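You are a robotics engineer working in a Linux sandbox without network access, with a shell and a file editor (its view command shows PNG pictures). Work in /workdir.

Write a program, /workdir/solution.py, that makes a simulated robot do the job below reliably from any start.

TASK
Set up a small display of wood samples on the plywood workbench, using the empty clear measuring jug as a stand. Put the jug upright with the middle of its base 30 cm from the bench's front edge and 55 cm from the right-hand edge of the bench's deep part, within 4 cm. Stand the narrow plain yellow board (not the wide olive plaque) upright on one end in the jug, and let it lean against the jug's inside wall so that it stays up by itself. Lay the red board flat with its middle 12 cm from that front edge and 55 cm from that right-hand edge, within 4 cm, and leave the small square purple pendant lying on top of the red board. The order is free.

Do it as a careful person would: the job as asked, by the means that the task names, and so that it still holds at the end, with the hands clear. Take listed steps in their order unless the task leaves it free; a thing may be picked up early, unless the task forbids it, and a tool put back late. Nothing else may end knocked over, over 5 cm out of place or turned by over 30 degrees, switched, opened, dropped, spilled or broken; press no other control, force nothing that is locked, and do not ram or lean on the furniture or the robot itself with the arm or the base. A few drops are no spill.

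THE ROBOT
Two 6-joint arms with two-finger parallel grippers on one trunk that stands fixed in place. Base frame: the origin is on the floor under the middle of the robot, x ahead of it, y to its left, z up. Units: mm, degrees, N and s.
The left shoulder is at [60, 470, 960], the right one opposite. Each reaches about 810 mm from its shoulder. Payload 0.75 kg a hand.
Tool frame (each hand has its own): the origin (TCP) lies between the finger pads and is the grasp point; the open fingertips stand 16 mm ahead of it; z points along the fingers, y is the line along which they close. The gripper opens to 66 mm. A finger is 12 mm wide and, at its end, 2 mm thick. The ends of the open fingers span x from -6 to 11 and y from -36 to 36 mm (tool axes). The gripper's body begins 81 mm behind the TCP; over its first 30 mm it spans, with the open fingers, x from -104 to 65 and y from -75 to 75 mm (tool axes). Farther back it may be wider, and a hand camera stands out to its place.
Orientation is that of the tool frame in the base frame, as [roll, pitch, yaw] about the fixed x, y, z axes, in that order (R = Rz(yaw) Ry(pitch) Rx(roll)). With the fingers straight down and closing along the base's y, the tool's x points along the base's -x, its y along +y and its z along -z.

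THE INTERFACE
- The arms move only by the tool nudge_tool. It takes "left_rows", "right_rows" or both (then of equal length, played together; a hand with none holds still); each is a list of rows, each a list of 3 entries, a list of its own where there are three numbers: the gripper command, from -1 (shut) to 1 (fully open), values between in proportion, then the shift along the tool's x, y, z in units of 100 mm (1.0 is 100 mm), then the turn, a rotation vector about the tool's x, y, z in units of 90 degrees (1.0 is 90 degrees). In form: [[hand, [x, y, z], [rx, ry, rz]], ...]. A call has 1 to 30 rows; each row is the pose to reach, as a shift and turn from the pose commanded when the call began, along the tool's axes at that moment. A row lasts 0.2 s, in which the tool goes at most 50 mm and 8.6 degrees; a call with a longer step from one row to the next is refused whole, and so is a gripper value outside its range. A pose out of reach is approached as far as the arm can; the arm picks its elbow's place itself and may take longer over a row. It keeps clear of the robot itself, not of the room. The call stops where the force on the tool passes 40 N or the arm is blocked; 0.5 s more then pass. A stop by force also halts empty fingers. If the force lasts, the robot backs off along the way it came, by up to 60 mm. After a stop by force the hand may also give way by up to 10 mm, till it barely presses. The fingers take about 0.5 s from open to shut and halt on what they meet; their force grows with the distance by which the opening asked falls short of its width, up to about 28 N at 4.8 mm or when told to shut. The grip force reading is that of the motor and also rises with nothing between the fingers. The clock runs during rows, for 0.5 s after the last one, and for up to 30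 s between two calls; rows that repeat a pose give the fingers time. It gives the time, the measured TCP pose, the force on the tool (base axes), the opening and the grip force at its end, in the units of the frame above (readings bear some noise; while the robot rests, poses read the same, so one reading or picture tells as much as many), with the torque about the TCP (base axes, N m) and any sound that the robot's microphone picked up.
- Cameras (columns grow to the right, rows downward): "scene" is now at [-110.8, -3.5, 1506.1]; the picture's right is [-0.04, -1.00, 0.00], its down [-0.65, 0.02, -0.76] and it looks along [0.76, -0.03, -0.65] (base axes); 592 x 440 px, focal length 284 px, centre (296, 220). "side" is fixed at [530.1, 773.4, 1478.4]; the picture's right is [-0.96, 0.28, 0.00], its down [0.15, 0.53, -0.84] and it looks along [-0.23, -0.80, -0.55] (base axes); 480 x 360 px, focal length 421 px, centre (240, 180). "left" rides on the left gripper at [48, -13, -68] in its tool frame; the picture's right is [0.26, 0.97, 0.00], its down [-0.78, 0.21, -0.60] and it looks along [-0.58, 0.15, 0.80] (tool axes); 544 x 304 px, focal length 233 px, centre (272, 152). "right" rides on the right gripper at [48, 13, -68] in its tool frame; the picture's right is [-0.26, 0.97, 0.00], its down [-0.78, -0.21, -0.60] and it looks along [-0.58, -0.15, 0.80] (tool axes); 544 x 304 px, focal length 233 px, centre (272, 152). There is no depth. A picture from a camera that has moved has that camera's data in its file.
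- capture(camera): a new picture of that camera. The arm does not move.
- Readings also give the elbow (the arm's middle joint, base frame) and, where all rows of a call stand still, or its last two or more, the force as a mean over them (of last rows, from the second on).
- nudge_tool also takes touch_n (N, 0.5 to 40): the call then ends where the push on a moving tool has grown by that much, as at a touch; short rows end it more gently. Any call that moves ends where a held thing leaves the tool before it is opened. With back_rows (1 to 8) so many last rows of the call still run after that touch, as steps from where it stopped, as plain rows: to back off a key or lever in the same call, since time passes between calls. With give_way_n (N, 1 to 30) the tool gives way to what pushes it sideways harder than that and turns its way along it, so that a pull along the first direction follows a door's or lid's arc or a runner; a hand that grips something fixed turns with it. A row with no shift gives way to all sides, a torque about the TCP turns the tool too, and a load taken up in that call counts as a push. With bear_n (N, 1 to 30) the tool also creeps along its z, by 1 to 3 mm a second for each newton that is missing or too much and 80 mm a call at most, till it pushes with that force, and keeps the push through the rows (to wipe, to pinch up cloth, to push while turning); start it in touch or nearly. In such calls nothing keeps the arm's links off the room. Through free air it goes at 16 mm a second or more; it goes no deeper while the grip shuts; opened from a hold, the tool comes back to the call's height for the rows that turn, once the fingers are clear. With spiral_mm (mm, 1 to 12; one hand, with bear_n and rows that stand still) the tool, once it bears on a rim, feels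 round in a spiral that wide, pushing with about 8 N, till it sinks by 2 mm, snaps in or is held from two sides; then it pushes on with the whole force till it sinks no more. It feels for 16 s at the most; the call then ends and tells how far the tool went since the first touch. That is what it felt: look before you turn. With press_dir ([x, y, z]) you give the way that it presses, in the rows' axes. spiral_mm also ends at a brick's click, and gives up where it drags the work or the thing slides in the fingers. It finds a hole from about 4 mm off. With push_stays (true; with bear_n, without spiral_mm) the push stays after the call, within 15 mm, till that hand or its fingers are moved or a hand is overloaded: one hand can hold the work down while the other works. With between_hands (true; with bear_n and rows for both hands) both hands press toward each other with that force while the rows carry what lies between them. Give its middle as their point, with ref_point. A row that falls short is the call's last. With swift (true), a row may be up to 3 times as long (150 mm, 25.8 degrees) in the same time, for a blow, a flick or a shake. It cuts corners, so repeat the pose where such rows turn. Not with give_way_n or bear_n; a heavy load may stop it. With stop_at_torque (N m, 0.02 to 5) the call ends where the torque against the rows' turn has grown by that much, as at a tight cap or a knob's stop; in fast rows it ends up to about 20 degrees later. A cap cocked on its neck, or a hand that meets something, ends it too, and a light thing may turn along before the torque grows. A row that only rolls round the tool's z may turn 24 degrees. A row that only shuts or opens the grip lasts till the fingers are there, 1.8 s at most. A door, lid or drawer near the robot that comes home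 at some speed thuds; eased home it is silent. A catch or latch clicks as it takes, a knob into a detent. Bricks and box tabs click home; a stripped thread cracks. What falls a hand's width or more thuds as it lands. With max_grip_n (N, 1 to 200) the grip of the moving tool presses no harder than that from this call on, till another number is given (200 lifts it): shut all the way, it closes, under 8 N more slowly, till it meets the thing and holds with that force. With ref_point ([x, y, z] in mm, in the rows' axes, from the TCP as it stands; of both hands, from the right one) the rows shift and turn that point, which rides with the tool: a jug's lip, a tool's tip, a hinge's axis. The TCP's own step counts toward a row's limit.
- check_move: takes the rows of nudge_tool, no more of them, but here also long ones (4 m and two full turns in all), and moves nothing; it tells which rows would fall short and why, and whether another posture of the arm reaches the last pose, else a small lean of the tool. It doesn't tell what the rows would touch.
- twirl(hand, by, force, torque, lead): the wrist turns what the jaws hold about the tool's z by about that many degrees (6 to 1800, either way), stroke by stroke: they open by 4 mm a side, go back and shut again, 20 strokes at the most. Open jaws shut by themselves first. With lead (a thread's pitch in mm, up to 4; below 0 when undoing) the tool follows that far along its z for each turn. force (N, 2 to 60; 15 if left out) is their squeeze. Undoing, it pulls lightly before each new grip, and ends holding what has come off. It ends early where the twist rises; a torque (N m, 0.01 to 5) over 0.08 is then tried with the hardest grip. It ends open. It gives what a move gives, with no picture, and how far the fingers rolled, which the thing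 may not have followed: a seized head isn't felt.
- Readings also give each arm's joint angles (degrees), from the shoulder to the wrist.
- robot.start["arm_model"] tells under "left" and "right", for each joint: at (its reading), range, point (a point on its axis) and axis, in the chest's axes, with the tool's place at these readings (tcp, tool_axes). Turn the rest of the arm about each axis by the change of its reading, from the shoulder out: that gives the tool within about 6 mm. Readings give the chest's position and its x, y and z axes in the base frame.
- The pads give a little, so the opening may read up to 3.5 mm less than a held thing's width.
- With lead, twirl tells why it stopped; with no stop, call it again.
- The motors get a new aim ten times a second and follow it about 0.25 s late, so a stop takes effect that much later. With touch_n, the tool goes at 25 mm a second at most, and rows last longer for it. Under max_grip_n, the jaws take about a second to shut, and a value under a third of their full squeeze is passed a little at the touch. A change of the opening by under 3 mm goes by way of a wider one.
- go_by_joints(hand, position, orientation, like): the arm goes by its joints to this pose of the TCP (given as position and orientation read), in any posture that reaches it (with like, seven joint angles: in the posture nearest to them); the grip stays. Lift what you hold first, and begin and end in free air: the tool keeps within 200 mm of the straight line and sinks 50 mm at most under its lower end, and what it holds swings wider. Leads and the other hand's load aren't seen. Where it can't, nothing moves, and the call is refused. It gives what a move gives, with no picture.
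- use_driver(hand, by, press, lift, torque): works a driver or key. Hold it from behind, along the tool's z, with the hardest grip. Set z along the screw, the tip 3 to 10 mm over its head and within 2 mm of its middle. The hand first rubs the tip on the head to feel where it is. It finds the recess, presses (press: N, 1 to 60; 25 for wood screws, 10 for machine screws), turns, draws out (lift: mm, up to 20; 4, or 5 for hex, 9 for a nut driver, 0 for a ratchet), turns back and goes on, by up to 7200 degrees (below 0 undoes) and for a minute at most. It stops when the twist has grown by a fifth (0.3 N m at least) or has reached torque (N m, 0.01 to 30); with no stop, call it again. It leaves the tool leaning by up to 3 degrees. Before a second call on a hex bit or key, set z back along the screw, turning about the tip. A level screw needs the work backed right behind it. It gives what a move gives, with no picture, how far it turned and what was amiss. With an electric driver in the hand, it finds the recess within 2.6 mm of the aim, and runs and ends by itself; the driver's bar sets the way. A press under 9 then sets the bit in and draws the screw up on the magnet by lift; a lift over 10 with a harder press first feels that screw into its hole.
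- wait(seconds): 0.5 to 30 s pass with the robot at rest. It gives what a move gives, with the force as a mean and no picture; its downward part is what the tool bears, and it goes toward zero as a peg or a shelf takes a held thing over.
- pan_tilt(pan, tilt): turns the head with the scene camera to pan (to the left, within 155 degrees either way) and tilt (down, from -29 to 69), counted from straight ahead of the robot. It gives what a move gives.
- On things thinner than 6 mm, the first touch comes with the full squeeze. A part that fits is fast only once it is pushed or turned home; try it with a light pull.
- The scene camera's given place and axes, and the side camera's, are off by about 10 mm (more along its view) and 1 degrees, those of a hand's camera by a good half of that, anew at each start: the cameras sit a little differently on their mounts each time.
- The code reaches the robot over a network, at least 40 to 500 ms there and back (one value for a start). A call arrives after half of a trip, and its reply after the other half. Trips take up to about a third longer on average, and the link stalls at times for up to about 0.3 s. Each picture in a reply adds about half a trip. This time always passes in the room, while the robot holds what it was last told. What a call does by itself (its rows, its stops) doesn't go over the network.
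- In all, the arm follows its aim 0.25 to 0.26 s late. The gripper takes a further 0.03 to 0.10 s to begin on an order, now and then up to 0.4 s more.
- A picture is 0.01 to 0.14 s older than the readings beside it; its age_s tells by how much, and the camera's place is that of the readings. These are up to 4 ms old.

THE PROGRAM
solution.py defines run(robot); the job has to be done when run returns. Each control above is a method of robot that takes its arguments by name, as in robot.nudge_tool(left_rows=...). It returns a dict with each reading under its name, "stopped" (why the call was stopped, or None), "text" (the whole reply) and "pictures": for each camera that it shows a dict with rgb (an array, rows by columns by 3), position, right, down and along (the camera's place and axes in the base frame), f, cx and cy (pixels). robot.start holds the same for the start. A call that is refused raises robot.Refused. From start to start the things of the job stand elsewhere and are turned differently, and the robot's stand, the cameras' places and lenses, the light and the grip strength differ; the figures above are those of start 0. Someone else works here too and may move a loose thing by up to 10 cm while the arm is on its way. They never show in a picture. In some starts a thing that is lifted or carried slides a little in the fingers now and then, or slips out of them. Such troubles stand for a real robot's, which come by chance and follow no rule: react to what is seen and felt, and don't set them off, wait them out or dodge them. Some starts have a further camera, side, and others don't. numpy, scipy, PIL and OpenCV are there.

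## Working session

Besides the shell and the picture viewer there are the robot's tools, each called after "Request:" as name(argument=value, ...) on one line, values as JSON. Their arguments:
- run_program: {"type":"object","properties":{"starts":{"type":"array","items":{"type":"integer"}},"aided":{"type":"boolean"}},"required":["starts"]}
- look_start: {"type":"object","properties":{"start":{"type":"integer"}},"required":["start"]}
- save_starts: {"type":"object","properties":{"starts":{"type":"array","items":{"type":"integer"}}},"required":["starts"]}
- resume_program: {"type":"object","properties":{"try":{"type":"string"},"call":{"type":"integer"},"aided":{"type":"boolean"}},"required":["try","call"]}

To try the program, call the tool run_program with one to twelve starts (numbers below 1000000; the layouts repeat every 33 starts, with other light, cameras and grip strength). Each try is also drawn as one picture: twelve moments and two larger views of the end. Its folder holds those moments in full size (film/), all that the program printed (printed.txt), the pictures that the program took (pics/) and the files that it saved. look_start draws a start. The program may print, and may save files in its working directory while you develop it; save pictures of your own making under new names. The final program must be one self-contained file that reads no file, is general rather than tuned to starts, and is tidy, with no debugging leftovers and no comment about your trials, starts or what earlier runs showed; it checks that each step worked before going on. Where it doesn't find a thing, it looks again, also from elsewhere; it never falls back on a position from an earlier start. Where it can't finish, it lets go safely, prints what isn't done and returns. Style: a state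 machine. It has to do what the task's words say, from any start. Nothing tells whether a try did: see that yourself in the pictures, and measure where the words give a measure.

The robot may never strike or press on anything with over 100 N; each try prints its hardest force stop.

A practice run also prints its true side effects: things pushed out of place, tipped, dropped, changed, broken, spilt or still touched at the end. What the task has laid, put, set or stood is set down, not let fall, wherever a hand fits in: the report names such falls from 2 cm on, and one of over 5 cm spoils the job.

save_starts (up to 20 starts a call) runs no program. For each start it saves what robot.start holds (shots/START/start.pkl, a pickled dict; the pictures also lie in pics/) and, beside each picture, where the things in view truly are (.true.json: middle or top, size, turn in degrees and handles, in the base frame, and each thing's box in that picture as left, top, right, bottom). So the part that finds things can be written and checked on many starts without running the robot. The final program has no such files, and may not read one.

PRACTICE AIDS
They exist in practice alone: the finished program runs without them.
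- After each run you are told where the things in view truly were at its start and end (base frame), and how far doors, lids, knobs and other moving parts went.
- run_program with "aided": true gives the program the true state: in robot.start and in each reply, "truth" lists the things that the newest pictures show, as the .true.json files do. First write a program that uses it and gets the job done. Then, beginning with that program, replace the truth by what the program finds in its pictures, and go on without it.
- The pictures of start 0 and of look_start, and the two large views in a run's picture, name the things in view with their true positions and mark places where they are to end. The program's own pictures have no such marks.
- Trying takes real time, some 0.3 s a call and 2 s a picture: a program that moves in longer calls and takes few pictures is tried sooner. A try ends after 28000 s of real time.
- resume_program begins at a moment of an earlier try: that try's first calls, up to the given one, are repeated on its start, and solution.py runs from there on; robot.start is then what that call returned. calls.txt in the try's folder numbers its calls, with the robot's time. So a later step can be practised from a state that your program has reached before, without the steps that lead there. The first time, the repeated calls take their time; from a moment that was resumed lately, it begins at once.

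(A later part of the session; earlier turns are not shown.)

View /workdir/runs/006_start0/film.png

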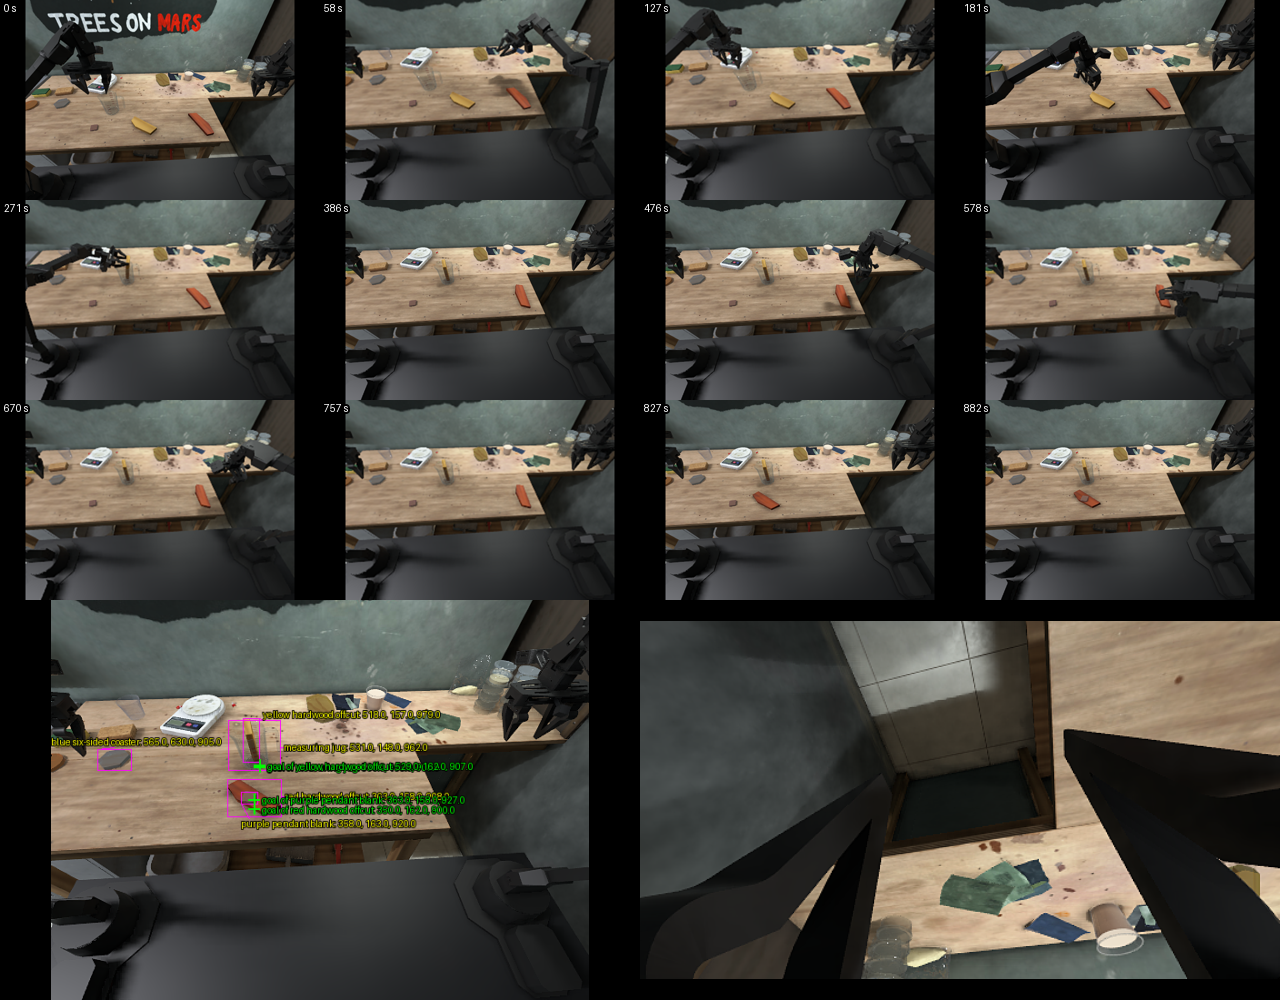

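```bash
cd /workdir; ls; ls src dev runs; wc -l src/*.py; cat dev/build.sh; cat src/00_head.py src/10_geometry.py src/20_kinematics.py src/30_cameras.py
```

```text
__pycache__
dev
pics
runs
shots
solution.py
src
start0
tools_list.py
tools_mont.py
v
dev:
an1.py
an10.py
an11.py
an2.py
an3.py
an4.py
an5.py
an6.py
an7.py
an8.py
an9.py
base.py
bn.py
build.sh
cal
cal.py
design.py
e1.py
e2.py
e3.py
err.pkl
fing.py
jg.py
jg2.py
jg3.py
jugposes.pkl
jugviews.pkl
kin.py
load.py
m.py
map.py
pl.py
rec.py
sl.py
views0.pkl
vis.py
z.py

runs:
002_start0
003_start0
003_start1
003_start11
004_start0
004_start3
005_start1
005_start10
005_start12
005_start14
005_start16
005_start18
005_start19
005_start2
005_start4
005_start5
005_start7
005_start8
006_start0

src:
00_head.py
10_geometry.py
20_kinematics.py
30_cameras.py
35_bench.py
40_calibration.py
50_slabs.py
55_jug.py
60_arm.py
70_planner.py
75_display.py
80_job.py
   14 src/00_head.py
  115 src/10_geometry.py
   83 src/20_kinematics.py
  138 src/30_cameras.py
   61 src/35_bench.py
  156 src/40_calibration.py
  159 src/50_slabs.py
  120 src/55_jug.py
  132 src/60_arm.py
  164 src/70_planner.py
   92 src/75_display.py
  311 src/80_job.py
 1545 total
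cd /workdir
if [ "$1" = final ]; then cat src/[0-9]*.py > solution.py; else (cat src/[0-9]*.py; echo "VERB=${1:-0}"; cat dev/rec.py; [ -n "$2" ] && cat $2) > solution.py; fi
python -m py_compile solution.py && wc -l solution.py
"""Set up a display of wood samples on the workbench."""

import math
from collections import namedtuple
from functools import cached_property, lru_cache
from itertools import product

import cv2
import numpy as np
from scipy.ndimage import map_coordinates
from scipy.optimize import least_squares, minimize
from scipy.spatial.transform import Rotation

BENCH_HEIGHT = 900.0

# ---------------------------------------------------------------- geometry

UP = np.array([0.0, 0.0, 1.0])
FINGERS_DOWN = np.diag([-1.0, 1.0, -1.0])


def rot_x(degrees):
    c, s = math.cos(math.radians(degrees)), math.sin(math.radians(degrees))
    return np.array([[1, 0, 0], [0, c, -s], [0, s, c]])


def rot_y(degrees):
    c, s = math.cos(math.radians(degrees)), math.sin(math.radians(degrees))
    return np.array([[c, 0, s], [0, 1, 0], [-s, 0, c]])


def rot_z(degrees):
    c, s = math.cos(math.radians(degrees)), math.sin(math.radians(degrees))
    return np.array([[c, -s, 0], [s, c, 0], [0, 0, 1]])


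def from_rotvec(degrees):
    return cv2.Rodrigues(np.radians(np.asarray(degrees, float)))[0]


def to_rotvec(matrix):
    return Rotation.from_matrix(matrix).as_rotvec(degrees=True)


def unit(v):
    return v / np.maximum(np.linalg.norm(v, axis=-1, keepdims=True), 1e-9)


def heading(v):
    return math.degrees(math.atan2(v[1], v[0]))


def wrap(degrees, period=360.0):
    return (degrees + period / 2) % period - period / 2


def ramp(value, zero, one):
    return np.clip((value - zero) / (one - zero), 0, 1)


def blur(image, sigma):
    return cv2.GaussianBlur(image, (0, 0), sigma)


def sample(image, pixels):
    """Bilinear values of a one-channel image at (column, row) places."""
    return map_coordinates(image, [pixels[..., 1], pixels[..., 0]], order=1, mode="nearest")


class Pose:
    """A rigid placement: axes R and origin p."""

    def __init__(self, R=np.eye(3), p=(0, 0, 0)):
        self.R, self.p = np.array(R, float), np.array(p, float)

    def __matmul__(self, other):
        return Pose(self.R @ other.R, self.p + self.R @ other.p)

    def __call__(self, points):
        return np.asarray(points) @ self.R.T + self.p

    def inv(self):
        return Pose(self.R.T, -self.R.T @ self.p)

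    def shifted(self, by):
        return Pose(self.R, self.p + by)

    def raised(self, by):
        return Pose(self.R, self.p + UP * by)

    def nudged(self, change):
        """Shifted and turned along its own axes by (x, y, z, rx, ry, rz)."""
        return self @ Pose(from_rotvec(change[3:]), change[:3])

    def swung(self, pivot, change):
        """Carried along with a pivot that is nudged."""
        return pivot.nudged(change) @ pivot.inv() @ self

    def toward(self, other, share):
        return Pose(self.R @ from_rotvec(share * to_rotvec(self.R.T @ other.R)),
                    self.p + share * (other.p - self.p))

    def gap(self, other):
        """Distance and angle to another pose."""
        cosine = (np.trace(self.R.T @ other.R) - 1) / 2
        return np.linalg.norm(self.p - other.p), math.degrees(math.acos(min(1.0, max(-1.0, cosine))))


class Camera:
    """A pinhole camera; the pose's axes are the picture's right, its down and the line of sight."""

    def __init__(self, pose, f, centre):
        self.pose, self.f, self.centre = pose, f, centre

    def depth(self, points):
        return (points - self.pose.p) @ self.pose.R[:, 2]

    def project(self, points):
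        local = (points - self.pose.p) @ self.pose.R
        return self.centre + self.f * local[..., :2] / np.maximum(local[..., 2:], 1.0)

    def rays(self, pixels):
        slope = (pixels - self.centre) / self.f
        return np.concatenate([slope, np.ones_like(slope[..., :1])], -1) @ self.pose.R.T

    def on_level(self, pixels, z):
        """Where the pixels' rays meet the level plane at height z."""
        rays = self.rays(pixels)
        return self.pose.p + rays * (z - self.pose.p[2]) / np.minimum(rays[..., 2:], -1e-3)

# ---------------------------------------------------------------- arm kinematics

JOINTS = [0, 1, 3, 4, 5, 6]             # the six that move, of the seven that are read


class Linkage:
    """One arm's links, with the errors of its readings as calibrated."""

    spread = np.array([0.8, 0.8, 0.8, 2.5, 2.5, 2.5,            # joint offsets, degrees
                       1.0, 1.0, 1.0,                           # shoulder place, mm
                       0.3, 0.3, 0.3])                          # sag at shoulder, elbow, wrist, degrees
    SAG = np.array([0.0, 0.0, 0.0])

    def __init__(self, model, chest):
        point = np.array(model["point"], float)
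        self.shoulder = point[1] + chest
        self.sign = float(np.sign(model["axis"][0][2]))
        self.limits = np.array(model["range"], float)[JOINTS]
        self.upper = np.linalg.norm(point[3] - point[1])
        self.fore = np.linalg.norm(point[5] - point[3])
        self.hand = np.linalg.norm(np.array(model["tcp"]) - point[5])
        elbow = rot_z(-self.sign * model["at"][0]) @ (point[3] - point[1])
        self.crook = math.degrees(math.atan2(elbow[0], elbow[2])) - model["at"][1]
        self.errors = np.zeros(len(self.spread))

    def chain(self, q):
        """Elbow, wrist and tool pose that joint readings q stand for."""
        waist = rot_z(self.sign * q[0])
        elbow = self.shoulder + self.upper * (waist @ rot_y(q[1] + self.crook))[:, 2]
        forearm = waist @ rot_y(q[1] + q[2])
        wrist = elbow + self.fore * forearm[:, 2]
        R = forearm @ rot_z(self.sign * q[3]) @ rot_y(q[4]) @ rot_z(self.sign * q[5])
        return elbow, wrist, Pose(R, wrist + self.hand * R[:, 2])

    def read_pose(self, q):
        return self.chain(q)[2]

    def loads(self, q):
        """Gravity's torque on shoulder, elbow and wrist, as shares of that with the arm held level."""
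        upper, fore = math.radians(q[1] + self.crook), math.radians(q[1] + q[2])
        roll, bend = math.radians(q[3]), math.radians(q[4])
        hand = math.sin(fore) * math.cos(bend) + math.cos(fore) * math.cos(roll) * math.sin(bend)
        wrist = math.sin(fore) * math.cos(roll) * math.cos(bend) + math.cos(fore) * math.sin(bend)
        elbow = 0.84 * math.sin(fore) + 0.16 * hand
        return np.array([0.6 * math.sin(upper) + 0.4 * elbow, elbow, wrist])

    def bias(self, q):
        bias = self.errors[:6].copy()
        bias[[1, 2, 4]] += (self.SAG + self.errors[9:12]) * self.loads(q)
        return bias

    def true_pose(self, q):
        return self.read_pose(q + self.bias(q)).shifted(self.errors[6:9])

    def readings_for(self, pose, near=None):
        """Joint readings at which the tool truly has this pose, or None."""
        pose = pose.shifted(-self.errors[6:9])
        q = self.solve(pose, near)
        return None if q is None else q - self.bias(q - self.bias(q))

    def solve(self, pose, near=None):
        """Elbow-up joint angles for a pose; the wrist is bent down, or as in the posture near."""
        wrist = pose.p - self.hand * pose.R[:, 2] - self.shoulder
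        out, span = math.hypot(wrist[0], wrist[1]), np.linalg.norm(wrist)
        if not 100 < span < self.upper + self.fore - 0.5:
            return None
        bend = math.acos((span ** 2 - self.upper ** 2 - self.fore ** 2) / (2 * self.upper * self.fore))
        lift = math.acos((span ** 2 + self.upper ** 2 - self.fore ** 2) / (2 * self.upper * span))
        waist = heading(wrist)
        shoulder = math.degrees(math.atan2(out, wrist[2]) - lift) - self.crook
        elbow = math.degrees(bend) + self.crook
        W = (rot_z(waist) @ rot_y(shoulder + elbow)).T @ pose.R
        roll, pitch, spin = heading(W[:, 2]), math.degrees(math.acos(np.clip(W[2, 2], -1, 1))), heading([-W[2, 0], W[2, 1]])
        options = [np.array([self.sign * waist, shoulder, elbow, self.sign * wrap(roll + turn), way * pitch,
                             self.sign * wrap(spin + turn)]) for turn, way in ((0, 1), (180, -1))]
        return options[0] if near is None else min(options, key=lambda q: np.abs(q - near).sum())

    def margin(self, q):
        """Degrees to the nearest joint limit, the stretched elbow counted as one."""
        if q is None:
            return -1.0
        return min((q - self.limits[:, 0]).min(), (self.limits[:, 1] - q).min(), q[2] - self.crook - 8)

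# ---------------------------------------------------------------- cameras and pictures

# Outline of a finger as its hand's camera sees it (tool axes, fingers 66 mm apart): a point of the back's edge,
# the tip's outer corner and two inner ones, a point of the pad's edge.
FINGER_OUTLINE = np.array([[15.6, 47.55, -15], [9.1, 34.92, 16], [9.1, 32.68, 16], [-0.5, 32.68, 16], [-11.5, 35.66, -15]])
FULL_OPENING = 66.0


def stated_pose(picture):
    axes = np.array([picture["right"], picture["down"], picture["along"]], float).T
    return Pose(Rotation.from_matrix(axes).as_matrix(), picture["position"])


def find_edges(image, pixels, normals, reach):
    """Along each normal, the place of the image's steepest rise within reach, and that rise per pixel."""
    steps = np.arange(-reach - 1, reach + 1.01, 0.5)
    profile = sample(image, pixels[:, None] + steps[None, :, None] * normals[:, None])
    rise = profile[:, 2:] - profile[:, :-2]
    rows, peak = np.arange(len(pixels)), rise[:, 1:-1].argmax(1) + 1
    before, top, after = rise[rows, peak - 1], rise[rows, peak], rise[rows, peak + 1]
    fine = np.clip(0.5 * (before - after) / np.minimum(before - 2 * top + after, -1e-9), -1, 1)
    return pixels + normals * (steps[peak + 1] + 0.5 * fine)[:, None], top


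class Eye:
    """One camera of the robot, with the error of its mount as calibrated."""

    def __init__(self, picture, links=None, tool=None):
        self.f, self.centre = picture["f"], np.array([picture["cx"], picture["cy"]]) - 0.5
        self.links = links
        self.mount = tool.inv() @ stated_pose(picture) if links else None
        self.errors = np.zeros(6)
        self.spread = np.array([4, 4, 6, 0.5, 0.5, 0.5] if links else [8, 8, 14, 0.8, 0.8, 0.8], float)
        self.finger_edges = None
        self.wood = None                        # the bench's colour in this camera

    def in_tool(self):
        return Camera(self.mount.nudged(self.errors), self.f, self.centre)

    def finger_points(self):
        """Pixels along the outline of the open fingertips, and its outward normals."""
        camera, pixels, normals = self.in_tool(), [], []
        for side in (1, -1):
            corner = camera.project(FINGER_OUTLINE * [1, side, 1])
            for a, b, shares in ((0, 1, np.linspace(0.05, 0.95, 14)), (2, 3, np.linspace(0.15, 0.85, 6)),
                                 (3, 4, np.linspace(0.05, 0.95, 14))):
                along = corner[b] - corner[a]
                normal = unit(np.array([along[1], -along[0]]))
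                normal *= np.sign(normal @ (corner[a] - corner[[0, 1, 3, 4]].mean(0)))
                pixels.append(corner[a] + shares[:, None] * along)
                normals.append(np.tile(normal, (len(shares), 1)))
        return np.vstack(pixels), np.vstack(normals)

    def finger_mask(self, shape, opening):
        """The two wedges of a picture that the fingers may hide."""
        mask = np.zeros(shape, np.uint8)
        for side in (1, -1):
            corner = self.in_tool().project((FINGER_OUTLINE - [0, (FULL_OPENING - opening) / 2, 0]) * [1, side, 1])
            wedge = [corner[1] + 2000 * unit(corner[0] - corner[1]), *corner[1:4], corner[3] + 2000 * unit(corner[4] - corner[3])]
            cv2.fillPoly(mask, [np.round(wedge).astype(np.int32)], 1)
        return cv2.dilate(mask, np.ones((9, 9)))

    def finger_misfit(self):
        found, normals, good = self.finger_edges
        return ((self.finger_points()[0] - found) * normals).sum(1)[good]

    def fit_mount(self, images):
        """Find the mount's error from the dark, open fingers in pictures of the bright bench."""
        red = blur(np.median([image[..., 0] for image in images], axis=0).astype(np.float32), 0.7)
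        coarse = blur(np.minimum(red, 110), 2)
        shifts = np.mgrid[-44:45:2, -44:45:2].reshape(2, -1).T[:, None]
        tries = []
        for ahead in range(-15, 16, 5):
            self.errors = np.array([0, 0, ahead, 0, 0, 0.0])
            pixels, normals = self.finger_points()
            contrast = (sample(coarse, pixels + 4 * normals + shifts) - sample(coarse, pixels - 4 * normals + shifts)).mean(1)
            tries.append((contrast.max(), pixels + shifts[contrast.argmax()], normals))
        _, pixels, normals = max(tries, key=lambda entry: entry[0])
        self.finger_edges = pixels, normals, np.ones(len(pixels), bool)

        def misfit(errors):
            self.errors = errors
            return np.r_[self.finger_misfit(), 0.5 * errors / self.spread]

        for reach in (8, 4, 3, None):
            self.errors = least_squares(misfit, self.errors, loss="cauchy", f_scale=(reach or 3) / 6).x
            if reach:
                pixels, normals = self.finger_points()
                found, rise = find_edges(red, pixels, normals, reach)
                self.finger_edges = found, normals, rise > 6
        return (np.abs(self.finger_misfit()) < 0.8).sum() > 0.6 * len(pixels)


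class View:
    """A picture, with what is needed to tell where it was taken from."""

    def __init__(self, picture, eye, q=None, opening=FULL_OPENING):
        self.rgb = np.asarray(picture["rgb"])[..., :3]
        self.eye, self.q, self.opening = eye, q, opening
        self.stated = stated_pose(picture)
        self.size = np.array(self.rgb.shape[1::-1])
        self.smooth = blur(self.rgb.astype(np.float32), 0.7) + 2
        self.errors = np.zeros(6 if eye.links else 0)           # of this one reading of the joints
        self.spread = np.full(len(self.errors), 0.08)

    def camera(self):
        eye = self.eye
        pose = eye.links.true_pose(self.q + self.errors) @ eye.mount if eye.links else self.stated
        return Camera(pose.nudged(eye.errors), eye.f, eye.centre)

    def within(self, pixels, border=3):
        return ((pixels >= border) & (pixels < self.size - 1 - border)).all(-1)

    @cached_property
    def clear(self):
        """1 where no finger is in the way."""
        shape = self.rgb.shape[:2]
        return 1 - self.eye.finger_mask(shape, self.opening).astype(np.float32) if self.eye.links else np.ones(shape, np.float32)

    @cached_property
    def tones(self):
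        """How much redder and bluer, against its green, and how much brighter than the bench each pixel is (logs)."""
        r, g, b = np.moveaxis(np.log((self.smooth + 4) / (self.eye.wood + 4)), -1, 0)
        return r - g, b - g, g

    def shows(self, points):
        """Which of these points are in the picture and not behind a finger."""
        camera = self.camera()
        pixels = camera.project(points)
        return self.within(pixels) & (camera.depth(points) > 20) & (sample(self.clear, pixels) > 0.99)

    def from_above(self, image, grid):
        """An image of this view laid onto a grid of points, and where it is known."""
        camera = self.camera()
        pixels = camera.project(grid).astype(np.float32)
        known = (cv2.remap(self.clear, pixels, None, cv2.INTER_LINEAR) > 0.99) & (camera.depth(grid) > 20)
        return cv2.remap(image, pixels, None, cv2.INTER_LINEAR), known.astype(np.float32)
```

```bash
cd /workdir; cat src/35_bench.py src/40_calibration.py
```

```text
# ---------------------------------------------------------------- the bench

class Bench:
    """The bench top. Its frame lies at the front right corner of the deep part: x to the back, y to the left."""

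    def __init__(self, corner, turn):
        self.corner, self.turn, self.z = np.array(corner, float), turn, BENCH_HEIGHT

    @property
    def frame(self):
        return Pose(rot_z(self.turn), [*self.corner, self.z])

    def spot(self, back, left):
        return self.frame([back, left, 0.0])

    def grid(self, cell, inset, depth, length):
        back, left = np.meshgrid(np.arange(inset, depth, cell), np.arange(inset, length, cell), indexing="ij")
        return self.frame(np.dstack([back, left, np.zeros_like(back)]))

    def bears(self, points, inset=0.0):
        """Which points lie over the front of the bench top, where the things of the job are."""
        back, left, _ = np.moveaxis(self.frame.inv()(points), -1, 0)
        return (back > inset) & (back < 500 - inset) & (left > inset) & (left < 1250 - inset)

    def colour(self, views):
        """The median colour of the deep part in these pictures."""
        points = self.grid(10, inset=20, depth=360, length=900).reshape(-1, 3)
        pixels = [view.camera().project(points[view.shows(points)]).astype(int) for view in views]
        return np.median(np.vstack([view.smooth[at[:, 1], at[:, 0]] for view, at in zip(views, pixels)]), axis=0)

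    @classmethod
    def find(cls, view, z):
        """The two square edges at which bright wood ends, or None."""
        camera, cell = view.camera(), 3.0
        red, _, blue = np.moveaxis(view.smooth, -1, 0)
        usual = np.median(red[(red > 90) & (red > 1.1 * blue)])
        wood = ramp(red / usual, 0.35, 0.65) * ramp(red / blue, 1.03, 1.11)
        xs, ys = np.arange(100, 900, cell), np.arange(-900, 600, cell)
        flat = np.stack(np.broadcast_arrays(xs[:, None], ys, z), -1)

        def plan(turn):
            pixels = camera.project(flat @ rot_z(turn).T)
            return cv2.remap(wood, pixels.astype(np.float32), None, cv2.INTER_LINEAR)

        def edge(profile, places):
            """Where a long run of wood begins, and how clearly."""
            total = np.cumsum(profile)
            at = np.arange(4, len(profile) - 40)
            score = (total[at + 4] - 2 * total[at] + total[at - 4]) / 4 * (total[at + 40] - total[at]) / 40
            return score.max(), places[at[score.argmax()]] + cell / 2

        middle = np.abs(ys) < 330
        fronts = [(*edge(plan(turn)[:, middle].mean(1), xs), turn) for turn in np.arange(-20, 20.1, 0.5)]
        clear, front, turn = max(fronts)
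        clear_too, right = edge(plan(turn)[(xs > front + 20) & (xs < front + 260)].mean(0), ys)
        if min(clear, clear_too) < 0.3:
            return None
        bench = cls((rot_z(turn) @ [front, right, 0])[:2], turn)
        bench.z = z
        return bench

# ---------------------------------------------------------------- calibration on the bench's grain

class Calibration:
    """Finds the errors of joints and camera mounts at which all pictures agree about the bench top's grain."""

    CELL = 1.5                          # mm a pixel in the plan views
    HEIGHT_SPREAD = 1.5

    def __init__(self, views, bench):
        self.views, self.bench = views, bench
        self.eyes = list({id(view.eye): view.eye for view in views}.values())
        self.arms = [eye.links for eye in self.eyes if eye.links]
        self.grid = bench.grid(self.CELL, inset=15, depth=640, length=1100)
        self.grain = [self.bare_wood(view) for view in views]

    @staticmethod
    def bare_wood(view):
        """The picture's log brightness and the mask of plain, not overexposed bench top."""
        r, g, b = np.moveaxis(blur(view.smooth, 1.0), -1, 0)
        warm, pale, lit = np.log(r / g), np.log(g / b), (r > 70) & (g < 250)
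        wood = lit & (r > 100) & (r > b)
        lit &= (np.abs(warm - np.median(warm[wood])) < 0.13) & (np.abs(pale - np.median(pale[wood])) < 0.2)
        lit = cv2.morphologyEx(lit.astype(np.uint8), cv2.MORPH_CLOSE, np.ones((7, 7)))
        return np.log(view.rgb.mean(2, dtype=np.float32) + 3), cv2.erode(lit, np.ones((7, 7)), borderValue=0)

    def plan_view(self, index, sigma):
        """The grain seen from above at one scale, its mask, and the mm that a pixel covers."""
        camera, (grey, mask) = self.views[index].camera(), self.grain[index]
        pixels = camera.project(self.grid).astype(np.float32)
        coarseness = ((self.grid - camera.pose.p) ** 2).sum(-1) / (camera.pose.p[2] - self.bench.z) / camera.f
        grey = cv2.remap(grey, pixels, None, cv2.INTER_LINEAR)
        mask = cv2.remap(mask, pixels, None, cv2.INTER_NEAREST) * (coarseness < 3.2 * sigma) * (camera.depth(self.grid) > 20)
        mask = mask.astype(np.float32)
        fine, wide = (blur(grey * mask, s) / (blur(mask, s) + 1e-4) for s in (sigma, 3.5 * sigma))
        return (fine - wide) * mask, mask, coarseness

    def match(self, sigma, half, reach, with_head):
        """Patches found in two pictures: both pictures' numbers and pixels, and each match's weight matrix."""
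        used = [i for i, view in enumerate(self.views) if with_head or view.eye.links]
        plans = {i: self.plan_view(i, sigma) for i in used}
        cover = {i: cv2.blur(plans[i][1], (2 * half + 1,) * 2) for i in used}
        cameras = {i: self.views[i].camera() for i in used}
        padded = {i: np.pad(plans[i][0], reach) for i in used}
        origin, axes = self.grid[0, 0], np.array([self.grid[1, 0], self.grid[0, 1]]) - self.grid[0, 0]
        matches = []
        for row in range(half, self.grid.shape[0] - half, int(1.3 * half)):
            for column in range(half, self.grid.shape[1] - half, int(1.3 * half)):
                whole = [i for i in used if cover[i][row, column] > 0.92]
                if not whole:
                    continue
                first = min(whole, key=lambda i: plans[i][2][row, column])
                patch = plans[first][0][row - half:row + half + 1, column - half:column + half + 1]
                for other in used:
                    if other == first or cover[other][row, column] < 0.75:
                        continue
                    area = padded[other][row - half:row + half + 2 * reach + 1, column - half:column + half + 2 * reach + 1]
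                    found = self.peak(cv2.matchTemplate(area, patch, cv2.TM_CCOEFF_NORMED))
                    if found:
                        there = origin + (np.array([row, column]) + found[0] - reach) @ axes
                        matches.append((first, other, cameras[first].project(self.grid[row, column]),
                                        cameras[other].project(there), found[1] @ axes[:, :2] / self.CELL ** 2))
        return [np.array(column) for column in zip(*matches)]

    @staticmethod
    def peak(scores):
        """A clear peak's place and how sharply it is fixed along its two main directions."""
        i, j = np.unravel_index(scores.argmax(), scores.shape)
        top = scores[i, j]
        if top < 0.6 or not (0 < i < len(scores) - 1 and 0 < j < len(scores) - 1):
            return None
        near = scores[i - 1:i + 2, j - 1:j + 2]
        slope = np.array([near[2, 1] - near[0, 1], near[1, 2] - near[1, 0]]) / 2
        mixed = (near[0, 2] + near[2, 0] - near[0, 0] - near[2, 2]) / 4
        curve = np.array([[2 * top - near[0, 1] - near[2, 1], mixed], [mixed, 2 * top - near[1, 0] - near[1, 2]]])
        values, vectors = np.linalg.eigh(curve)
        if values[0] < 1e-3:
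            return None
        sharpness = np.minimum(np.sqrt(4 * values / (1.05 - top)), 3.0)
        return np.array([i, j]) + np.clip(np.linalg.solve(curve, slope), -1, 1), sharpness[:, None] * vectors.T

    def disagreement(self, matches):
        """Each match's weighted gap on the bench, and its slopes by each camera's shift and turn and by the height."""
        gap, by_height = np.zeros((2, len(matches[0]), 3))
        by_pose = np.zeros((len(gap), 3, len(self.views), 6))
        for index, view in enumerate(self.views):
            camera = view.camera()
            for numbers, pixels, sign in ((matches[0], matches[2], 1), (matches[1], matches[3], -1)):
                mine = numbers == index
                ray = camera.on_level(pixels[mine], self.bench.z) - camera.pose.p
                slant = ray / ray[:, 2:]
                by_shift = np.eye(3) - slant[:, :, None] * UP
                by_turn = np.radians(np.cross(ray[:, None], by_shift))
                gap[mine] += sign * (camera.pose.p + ray)
                by_height[mine] += sign * slant
                by_pose[mine, :, index] = sign * np.concatenate([by_shift, by_turn], -1)
        weight = matches[4]
        return (np.einsum("nij,nj->ni", weight, gap[:, :2]),
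                (weight @ by_pose[:, :2].reshape(len(gap), 2, -1)).reshape(2 * len(gap), -1),
                np.einsum("nij,nj->ni", weight, by_height[:, :2]).ravel())

    def adjust(self, matches, tolerances):
        """Reweighted Gauss-Newton steps on all errors, one for each tolerance."""
        parts = self.arms + self.eyes + self.views
        spread = np.concatenate([part.spread for part in parts] + [[self.HEIGHT_SPREAD]])
        ends = np.cumsum([len(part.errors) for part in parts])

        def assume(x):
            for part, errors in zip(parts, np.split(x, ends)):
                part.errors = errors
            self.bench.z = BENCH_HEIGHT + x[-1]
            return ([view.camera().pose for view in self.views],
                    np.concatenate([np.clip(eye.finger_misfit(), -2, 2) / 0.7 for eye in self.eyes if eye.links]))

        def small_move(before, after):
            turn = after.R @ before.R.T
            return np.r_[after.p - before.p, np.degrees([turn[2, 1], turn[0, 2], turn[1, 0]])]

        x = np.concatenate([part.errors for part in parts] + [[self.bench.z - BENCH_HEIGHT]])
        poses, fingers = assume(x)
        trials = [assume(x + 0.01 * step) for step in np.eye(len(x))]
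        pose_slope = np.array([np.concatenate(list(map(small_move, poses, trial[0]))) for trial in trials]).T / 0.01
        finger_slope = np.array([trial[1] - fingers for trial in trials]).T / 0.01
        for tolerance in tolerances:
            fingers = assume(x)[1]
            gap, by_pose, by_height = self.disagreement(matches)
            slope = by_pose @ pose_slope
            slope[:, -1] = by_height
            weighted = slope.T * np.repeat(1 / (1 + (gap ** 2).sum(1) / tolerance ** 2), 2)
            x = x - np.linalg.solve(weighted @ slope + finger_slope.T @ finger_slope + np.diag(spread ** -2.0),
                                    weighted @ gap.ravel() + finger_slope.T @ fingers + x / spread ** 2)
        assume(x)

    def run(self):
        """Calibrate, coarsely first; tell whether each hand's pictures now agree with the others."""
        rough = self.match(1.6, 20, 32, with_head=False)
        if not rough:
            return False
        self.adjust(rough, (20, 14, 10, 7, 5, 4, 3, 2, 2, 2))
        for reach, tolerances in ((50, (30, 20, 12, 8, 5, 3, 2, 2)), (10, (3, 2, 2))):
            coarse = self.match(2.4, 26, reach, with_head=True)
            if not coarse:
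                return False
            self.adjust(coarse, tolerances)
        in_head = np.array([not view.eye.links for view in self.views])
        of_head = in_head[coarse[0]] | in_head[coarse[1]]
        fine = self.match(1.0, 16, 6, with_head=False)
        if not fine:
            return False
        matches = [np.concatenate([a, b[of_head]]) for a, b in zip(fine, coarse)]
        self.adjust(matches, (3, 2, 1, 1, 1))
        good = np.linalg.norm(self.disagreement(matches)[0], axis=1) < 1.0
        counts = [(good & ((matches[0] == i) | (matches[1] == i))).sum() for i in range(len(self.views))]
        self.counts, self.good, self.matches = counts, good, matches
        return all(sum(n >= 15 for n, view in zip(counts, self.views) if view.eye is eye) >= 4
                   for eye in self.eyes if eye.links)
```

```bash
cd /workdir; cat src/50_slabs.py src/55_jug.py
```

```text
# ---------------------------------------------------------------- the boards and the pendant

LYING = np.array([15, 15, 0.01, 0.01, 0.01, 10])        # how freely a fit may shift (mm) and turn (degrees) a thing
LOOSE = np.array([10, 10, 10, 10, 10, 10])
GRIPPED = np.array([8, 1, 4, 1.5, 8, 4])


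PAD = np.array([3.0, 0.0, 5.0])                         # the middle of what the fingers grip, in the tool's axes

Grasp = namedtuple("Grasp", "hold opening widths cost")  # hold: the tool in the thing's frame; widths: of a good grip


def yellow_tint(redder, bluer, _):
    return ramp(redder + bluer, 0, -0.26) * ramp(bluer, 0, -0.08)


def red_tint(redder, bluer, _):
    return ramp(redder, 0.04, 0.34) * ramp(redder + bluer, -0.12, -0.02)


def purple_tint(redder, bluer, brighter):
    return (ramp(redder + bluer, 0.01, 0.15) * ramp(redder, -0.05, 0.01) * ramp(redder, 0.36, 0.24)
            * ramp(bluer, -0.06, 0) * ramp(brighter, 0.25, 0.05))


class Slab:
    """A flat convex piece of wood, known by its outline and tint. Its frame lies at its middle, x along it."""

    def __init__(self, name, outline, thickness, tint):
        self.name, self.thickness, self.tint = name, thickness, tint
        self.outline = np.array(outline, float)
        self.size = np.ptp(self.outline, axis=0)
        self.corners = np.array([[*corner, z] for corner in self.outline for z in (-thickness / 2, thickness / 2)])
        edges = np.roll(self.outline, -1, axis=0) - self.outline
        self.normals = np.vstack([unit(np.c_[edges[:, 1], -edges[:, 0], np.zeros(len(edges))]), UP, -UP])
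        self.offsets = (self.corners @ self.normals.T).max(0)
        self.skin = np.vstack([np.linspace(a, b, 2 + int(np.linalg.norm(b - a) / 6))
                               for a, b in zip(self.corners, np.roll(self.corners, -2, axis=0))])
        self.rests = [np.eye(3), rot_x(180)]                    # the ways it can lie: on a face, or on a long edge
        self.rests += [rot_x(90) @ rot_z(-90 - heading(normal)) for normal, edge in zip(self.normals, edges)
                       if np.linalg.norm(edge) > 90]
        self.pose = None

    def distance(self, points):
        return (self.pose.inv()(points) @ self.normals.T - self.offsets).max(-1)

    def resting(self, R, place):
        """Its pose with these axes, its middle over the place and its lowest corner at the place's height."""
        return Pose(R, place).raised(-(self.corners @ R[2]).min())

    def edge_points(self, pose, camera):
        """Points along its outline as the camera sees it (own axes), their pixels, and the outward normals."""
        corners = camera.project(pose(self.corners))
        hull = cv2.convexHull(corners.astype(np.float32), returnPoints=False).ravel()
        points, normals = [], []
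        for a, b in zip(hull, np.roll(hull, -1)):
            along = corners[b] - corners[a]
            count = int(min(np.linalg.norm(along) / 2, np.linalg.norm(self.corners[b] - self.corners[a]) / 2.5))
            points += list(np.linspace(self.corners[a], self.corners[b], count + 2)[1:-1])
            normals += [unit(np.array([along[1], -along[0]]))] * count
        points = np.reshape(points, (-1, 3))
        return points, camera.project(pose(points)), np.reshape(normals, (-1, 2))

    def fit(self, views, start, freedom, pivot=None, slack=10.0):
        """The pose near start at which its outline lies best on the tinted patch in each view."""
        pivot = pivot or Pose(p=start.p)
        seen = [(view, view.camera(), self.tint(*view.tones)) for view in views]
        change = np.zeros(6)
        for reach in (slack, slack, slack / 2, 3.0, 2.0):
            pose, marks = start.swung(pivot, change * freedom), []
            for view, camera, tint in seen:
                scale = camera.f / np.linalg.norm(pose.p - camera.pose.p)               # pixels a mm
                points, pixels, normals = self.edge_points(pose, camera)
                found, rise = find_edges(-tint, pixels, normals, max(2, round(reach * scale)))
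                good = (rise > 0.1) & view.within(found) & view.shows(pose(points)) & (sample(view.clear, found) > 0.99)
                marks.append((camera, points[good], found[good], normals[good], max(0.7, reach * scale / 4)))

            def misfit(trial):
                moved = start.swung(pivot, trial * freedom)
                gaps = np.concatenate([((camera.project(moved(points)) - found) * normals).sum(1) / tolerance
                                       for camera, points, found, normals, tolerance in marks])
                return np.r_[np.sign(gaps) * np.sqrt(np.log1p(gaps ** 2)), trial]

            change = least_squares(misfit, change, max_nfev=8).x
        return start.swung(pivot, change * freedom)

    def likeness(self, views, pose):
        """The mean overlap (0 to 1) of its silhouette with the tinted patch there."""
        shares = []
        for view in views:
            camera = view.camera()
            inside = np.zeros(view.clear.shape, np.uint8)
            hull = cv2.convexHull(np.round(16 * np.clip(camera.project(pose(self.corners)), -9999, 9999)).astype(np.int32))
            cv2.fillConvexPoly(inside, hull, 1, shift=4)
            margin = 1 + round(12 * camera.f / np.linalg.norm(pose.p - camera.pose.p))
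            near = (cv2.blur(inside.astype(np.float32), (2 * margin + 1,) * 2) > 1e-4) * view.clear
            tint = ramp(self.tint(*view.tones), 0.25, 0.55)
            shares.append((near * inside * tint).sum() / ((near * np.maximum(inside, tint)).sum() + 5))
        return float(np.mean(shares))

    def find(self, views, bench, level=0.0, near=None):
        """Its likeliest pose in the first view, lying at this level (within 150 mm of near), and the likeness."""
        view, cell = views[0], 3.0
        grid = bench.grid(cell, inset=-110, depth=620, length=1300) + UP * (level + self.thickness / 2)
        tint, known = view.from_above(ramp(self.tint(*view.tones), 0.25, 0.55), grid)
        evidence = (tint - 0.4) * known
        half = int(self.size[0] / 2 / cell) + 8
        offsets = cell * np.mgrid[-half:half + 1, -half:half + 1].transpose(1, 2, 0)
        allowed = bench.bears(grid) & (True if near is None else np.linalg.norm((grid - near)[..., :2], axis=-1) < 150)
        tries = []
        for turn in range(0, 180, 6):
            beyond = (np.abs(offsets @ rot_z(turn)[:2, :2]) - self.size / 2).max(-1)
            body, border = beyond < 0, (beyond > 8) & (beyond < 20)
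            score = (cv2.filter2D(evidence, -1, (body / body.sum()).astype(np.float32))
                     - cv2.filter2D(tint * known, -1, (border / border.sum()).astype(np.float32)))
            best = np.unravel_index(np.where(allowed, score, -1).argmax(), score.shape)
            tries.append((score[best], turn + bench.turn, grid[best] - UP * self.thickness / 2))
        _, turn, place = max(tries, key=lambda entry: entry[0])
        poses = [self.fit([view], self.resting(rot_z(turn + about) @ rest, place), LYING)
                 for rest in self.rests for about in (0, 180)]
        return max(((pose, self.likeness([view], pose)) for pose in poses), key=lambda entry: entry[1])

    def span(self, station, across):
        """Where the two opposite sides lie along one of its axes, at a station along its length, and their mean slope."""
        if across == 2:
            return -self.thickness / 2, self.thickness / 2, 0.0
        sides = []
        for sign in (-1, 1):
            facing = sign * self.normals[:, 1] > 0.5
            normals, offsets = self.normals[facing], self.offsets[facing]
            places = (offsets - normals[:, 0] * station) / normals[:, 1]
            nearest = np.argmin(sign * places)
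            sides.append((places[nearest], wrap(heading(normals[nearest]) - 90, 180)))
        return sides[0][0], sides[1][0], (sides[0][1] + sides[1][1]) / 2

    def grasps(self, stations=(0, -18, 15, -35), leans=(0, 12, -12, 22, -22, 30, -30)):
        """Grips from above across the thing as it lies, the fingertips just clear of what it lies on."""
        found, top = [], self.pose.R[2]
        square, flat = self.size[0] < 50, abs(top[2]) > 0.7
        floor, height = (self.corners @ top).min(), np.ptp(self.corners @ top)
        for station, spin, lean in product((0,) if square else stations, (0, 180, 90, 270)[:4 if square else 2], leans):
            low, high, slope = self.span(station, 1 if flat else 2)
            along = rot_z(slope)[:, 0]
            along = unit(along - top * (along @ top))
            middle = np.array([station, (low + high) / 2 if flat else 0.0, 0.0])
            upright = Pose(np.c_[along, np.cross(top, along), top], middle + top * (floor - middle @ top))
            tool = Pose(rot_z(spin) @ FINGERS_DOWN @ rot_y(lean)) @ Pose(p=-PAD)
            tips = tool([[-2, 0, 16], [10, 0, 16]])[:, 2].min()
            hold = upright @ tool.raised(max(min(2.5, 0.2 * height), height - 22) - tips)
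            found.append(Grasp(hold, FULL_OPENING, (high - low - 7, high - low + 6),
                               (lean / 20) ** 2 + ((station - stations[0]) / 25) ** 2))
        return found


def make_slabs():
    return (Slab("yellow board", [(-80, -28), (81, -28), (76, 8.5), (30, 28.5), (-70.3, 23)], 19, yellow_tint),
            Slab("red board", [(-90, -30), (81, -30), (89.5, 10.5), (28.7, 28.3), (-71.3, 17.8)], 16, red_tint),
            Slab("pendant", [(-18, -18), (18, -18), (18, 18), (-18, 18)], 8, purple_tint))

# ---------------------------------------------------------------- the jug

def around(radius, azimuths, heights):
    """Points at these azimuths (degrees) and heights about the z axis."""
    radius, azimuths, heights = np.broadcast_arrays(radius, np.radians(azimuths), heights)
    return np.stack([radius * np.cos(azimuths), radius * np.sin(azimuths), heights], -1).reshape(-1, 3)


class Jug:
    """The clear jug. Its frame lies at the middle of its base, x toward the handle."""

    name = "jug"
    HEIGHT, FLOOR, FOOT = 125.0, 5.0, 31.5
    size = (148.0, 100.0)
    SLANT = 5.3                                                 # of the wall, degrees

    def __init__(self):
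        ring, levels = np.arange(0, 360, 5.0), np.arange(5, 121, 8.0)[:, None]
        rim = around(self.radius(124) + self.spout(ring, 124), ring, 124.0)
        handle = np.array([[x, y, z] for y in (-7, 0, 7) for x, z in
                           [(54, 117), (60, 117), (66, 116), (72, 113), (76, 107)] + [(79, z) for z in range(100, 25, -7)]], float)
        wall = around(self.radius(levels) + self.spout(ring, levels), ring, levels)
        marks = np.vstack([around(self.radius(heights), azimuths, heights) for azimuths, heights in (
            (np.arange(81, 101, 3.0), np.array([[27.5], [45], [61], [77.5], [93], [108]])),
            (np.arange(-91, -77, 3.0), np.array([[38.0], [56], [74], [91]])))])
        self.parts = [(around(self.FOOT, ring, 0.0), "dark line", 1.0), (rim, "grey line", 2.0), (wall, "grey patch", 4.0),
                      (handle, "grey patch", 1.0), (marks, "red line", 1.0)]
        self.skin = np.vstack([around(self.radius(0), ring[::3], 0.0), wall[::5], rim[::2], handle + [5, 0, 0]])
        self.pose = None

    @staticmethod
    def radius(height):
        """Of the middle of the wall."""
        return 37.8 + 0.093 * height

    @staticmethod
    def spout(azimuth, height):
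        return 10 * ramp(np.abs(wrap(azimuth)), 140, 180) ** 1.8 * ramp(height, 95, 125)

    def distance(self, points):
        x, y, z = np.moveaxis(self.pose.inv()(points), -1, 0)
        out = np.hypot(x, y) - self.radius(z) - self.spout(np.degrees(np.arctan2(y, x)), z)
        wall = np.maximum(np.abs(out) - 1.2, z - self.HEIGHT)
        handle = np.maximum.reduce([np.abs(x - 69) - 20, np.abs(y) - 11, np.abs(z - 72) - 51])
        return np.minimum.reduce([wall, np.maximum(out, z - self.FLOOR), handle])

    @staticmethod
    def traces(view, place):
        """Images of what a clear jug near this place leaves in a view; all that is not wood behind it is left out."""
        camera = view.camera()
        scale = camera.f / np.linalg.norm(place + 60 * UP - camera.pose.p)
        redder, bluer, brighter = view.tones
        grey = bluer - redder
        plain = view.clear * (np.abs(redder + bluer) < 0.16) * (grey > -0.25) * (grey < 0.42) * (brighter > -1.0)
        plain = cv2.erode(cv2.morphologyEx(plain, cv2.MORPH_CLOSE, np.ones((5, 5))), np.ones((5, 5)), borderValue=0)

        def standing_out(image, size, least, most):
            sigma = max(least, size * scale)
            return np.clip(image - blur(image * plain, sigma) / (blur(plain, sigma) + 1e-3), -most, most) * plain

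        return {"dark line": standing_out(grey - 0.5 * brighter, 4, 1.5, 0.15), "grey line": standing_out(grey, 3, 1.5, 0.05),
                "grey patch": standing_out(grey, 10, 3, 0.07), "red line": standing_out(redder, 4, 1.5, 0.08)}

    def judge(self, views, place):
        """A function that tells how well the views bear out a pose near this place."""
        seen = [(view.camera(), self.traces(view, place)) for view in views]
        return lambda pose: sum(weight * sample(traces[kind], camera.project(pose(points))).mean()
                                for camera, traces in seen for points, kind, weight in self.parts)

    def foot_rings(self, view, bench, near):
        """The likeliest places of the dark ring under its base."""
        cell, pad = 2.5, 20
        grid = bench.grid(cell, inset=0, depth=450, length=1250)
        redder, bluer, brighter = view.tones
        image, known = (np.pad(plan, pad) for plan in view.from_above(bluer - redder - 0.5 * brighter, grid))
        total, count = np.zeros((2, *grid.shape[:2]))
        for way in around(1.0, np.arange(0, 360, 7.5), 0.0):
            windows = [tuple(slice(k, k + n) for k, n in zip(np.round(radius * way[:2] / cell).astype(int) + pad, total.shape))
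                       for radius in (23, self.FOOT, 44)]
            inner, ring, outer = (image[window] for window in windows)
            seen = known[windows[0]] * known[windows[1]] * known[windows[2]]
            total += seen * (np.clip(ring - inner, -0.1, 0.1) + np.clip(ring - outer, -0.1, 0.15)) * (inner < 0.55)
            count += seen
        score = total / (count + 10) * (1 if near is None else np.linalg.norm((grid - near)[..., :2], axis=-1) < 150)
        peaks = np.argwhere((score == cv2.dilate(score, np.ones((9, 9)))) & (score > 0.02))
        return [grid[tuple(peak)] for peak in sorted(peaks, key=lambda peak: -score[tuple(peak)])[:10]]

    def fit(self, views, start, freedom, pivot=None):
        """The pose near start that the views bear out best."""
        evidence, pivot = self.judge(views, start.p), pivot or Pose(p=start.p)
        best = minimize(lambda change: 0.002 * change @ change - evidence(start.swung(pivot, change * freedom)),
                        np.zeros(6), method="Nelder-Mead",
                        options={"initial_simplex": np.vstack([np.zeros(6), 0.25 * np.eye(6)]), "xatol": 0.01, "maxfev": 600})
        return start.swung(pivot, best.x * freedom)

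    def likeness(self, views, pose):
        """The evidence for this pose, scaled like a slab's: about 1 for a jug in plain sight."""
        return float(np.mean([self.judge([view], pose.p)(pose) / (0.16 if view.eye.links else 0.085) for view in views]))

    def find(self, views, bench, level=0.0, near=None):
        """Its likeliest pose standing on the bench (within 150 mm of near), and the likeness in the first view."""
        tries = []
        for place in self.foot_rings(views[0], bench, near):
            evidence = self.judge(views, place)
            tries += [(evidence(pose), pose) for pose in (Pose(rot_z(turn), place).raised(level) for turn in range(0, 360, 8))]
        if not tries:
            return None, 0.0
        pose = self.fit(views, max(tries, key=lambda entry: entry[0])[1], LYING)
        return pose, self.likeness(views[:1], pose)

    def grasps(self):
        """Pinches of the rim, clear of handle and spout, the fingers leaning within the wall's plane."""
        found = []
        for azimuth in (side * turn for turn in range(35, 140, 15) for side in (1, -1)):
            wall = Pose(rot_z(azimuth)) @ Pose(rot_y(self.SLANT), [self.radius(112), 0, 112])
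            for spin, lean in product((90, -90), (0, 12, -12, 24, -24, 34, -34, 42, -42, 50, -50)):
                hold = wall @ Pose(rot_z(spin) @ FINGERS_DOWN @ rot_y(lean)) @ Pose(p=-PAD)
                found.append(Grasp(hold, 44.0, (0.3, 14.0), (lean / 22) ** 2 + ((abs(azimuth) - 80) / 70) ** 2))
        return found
```

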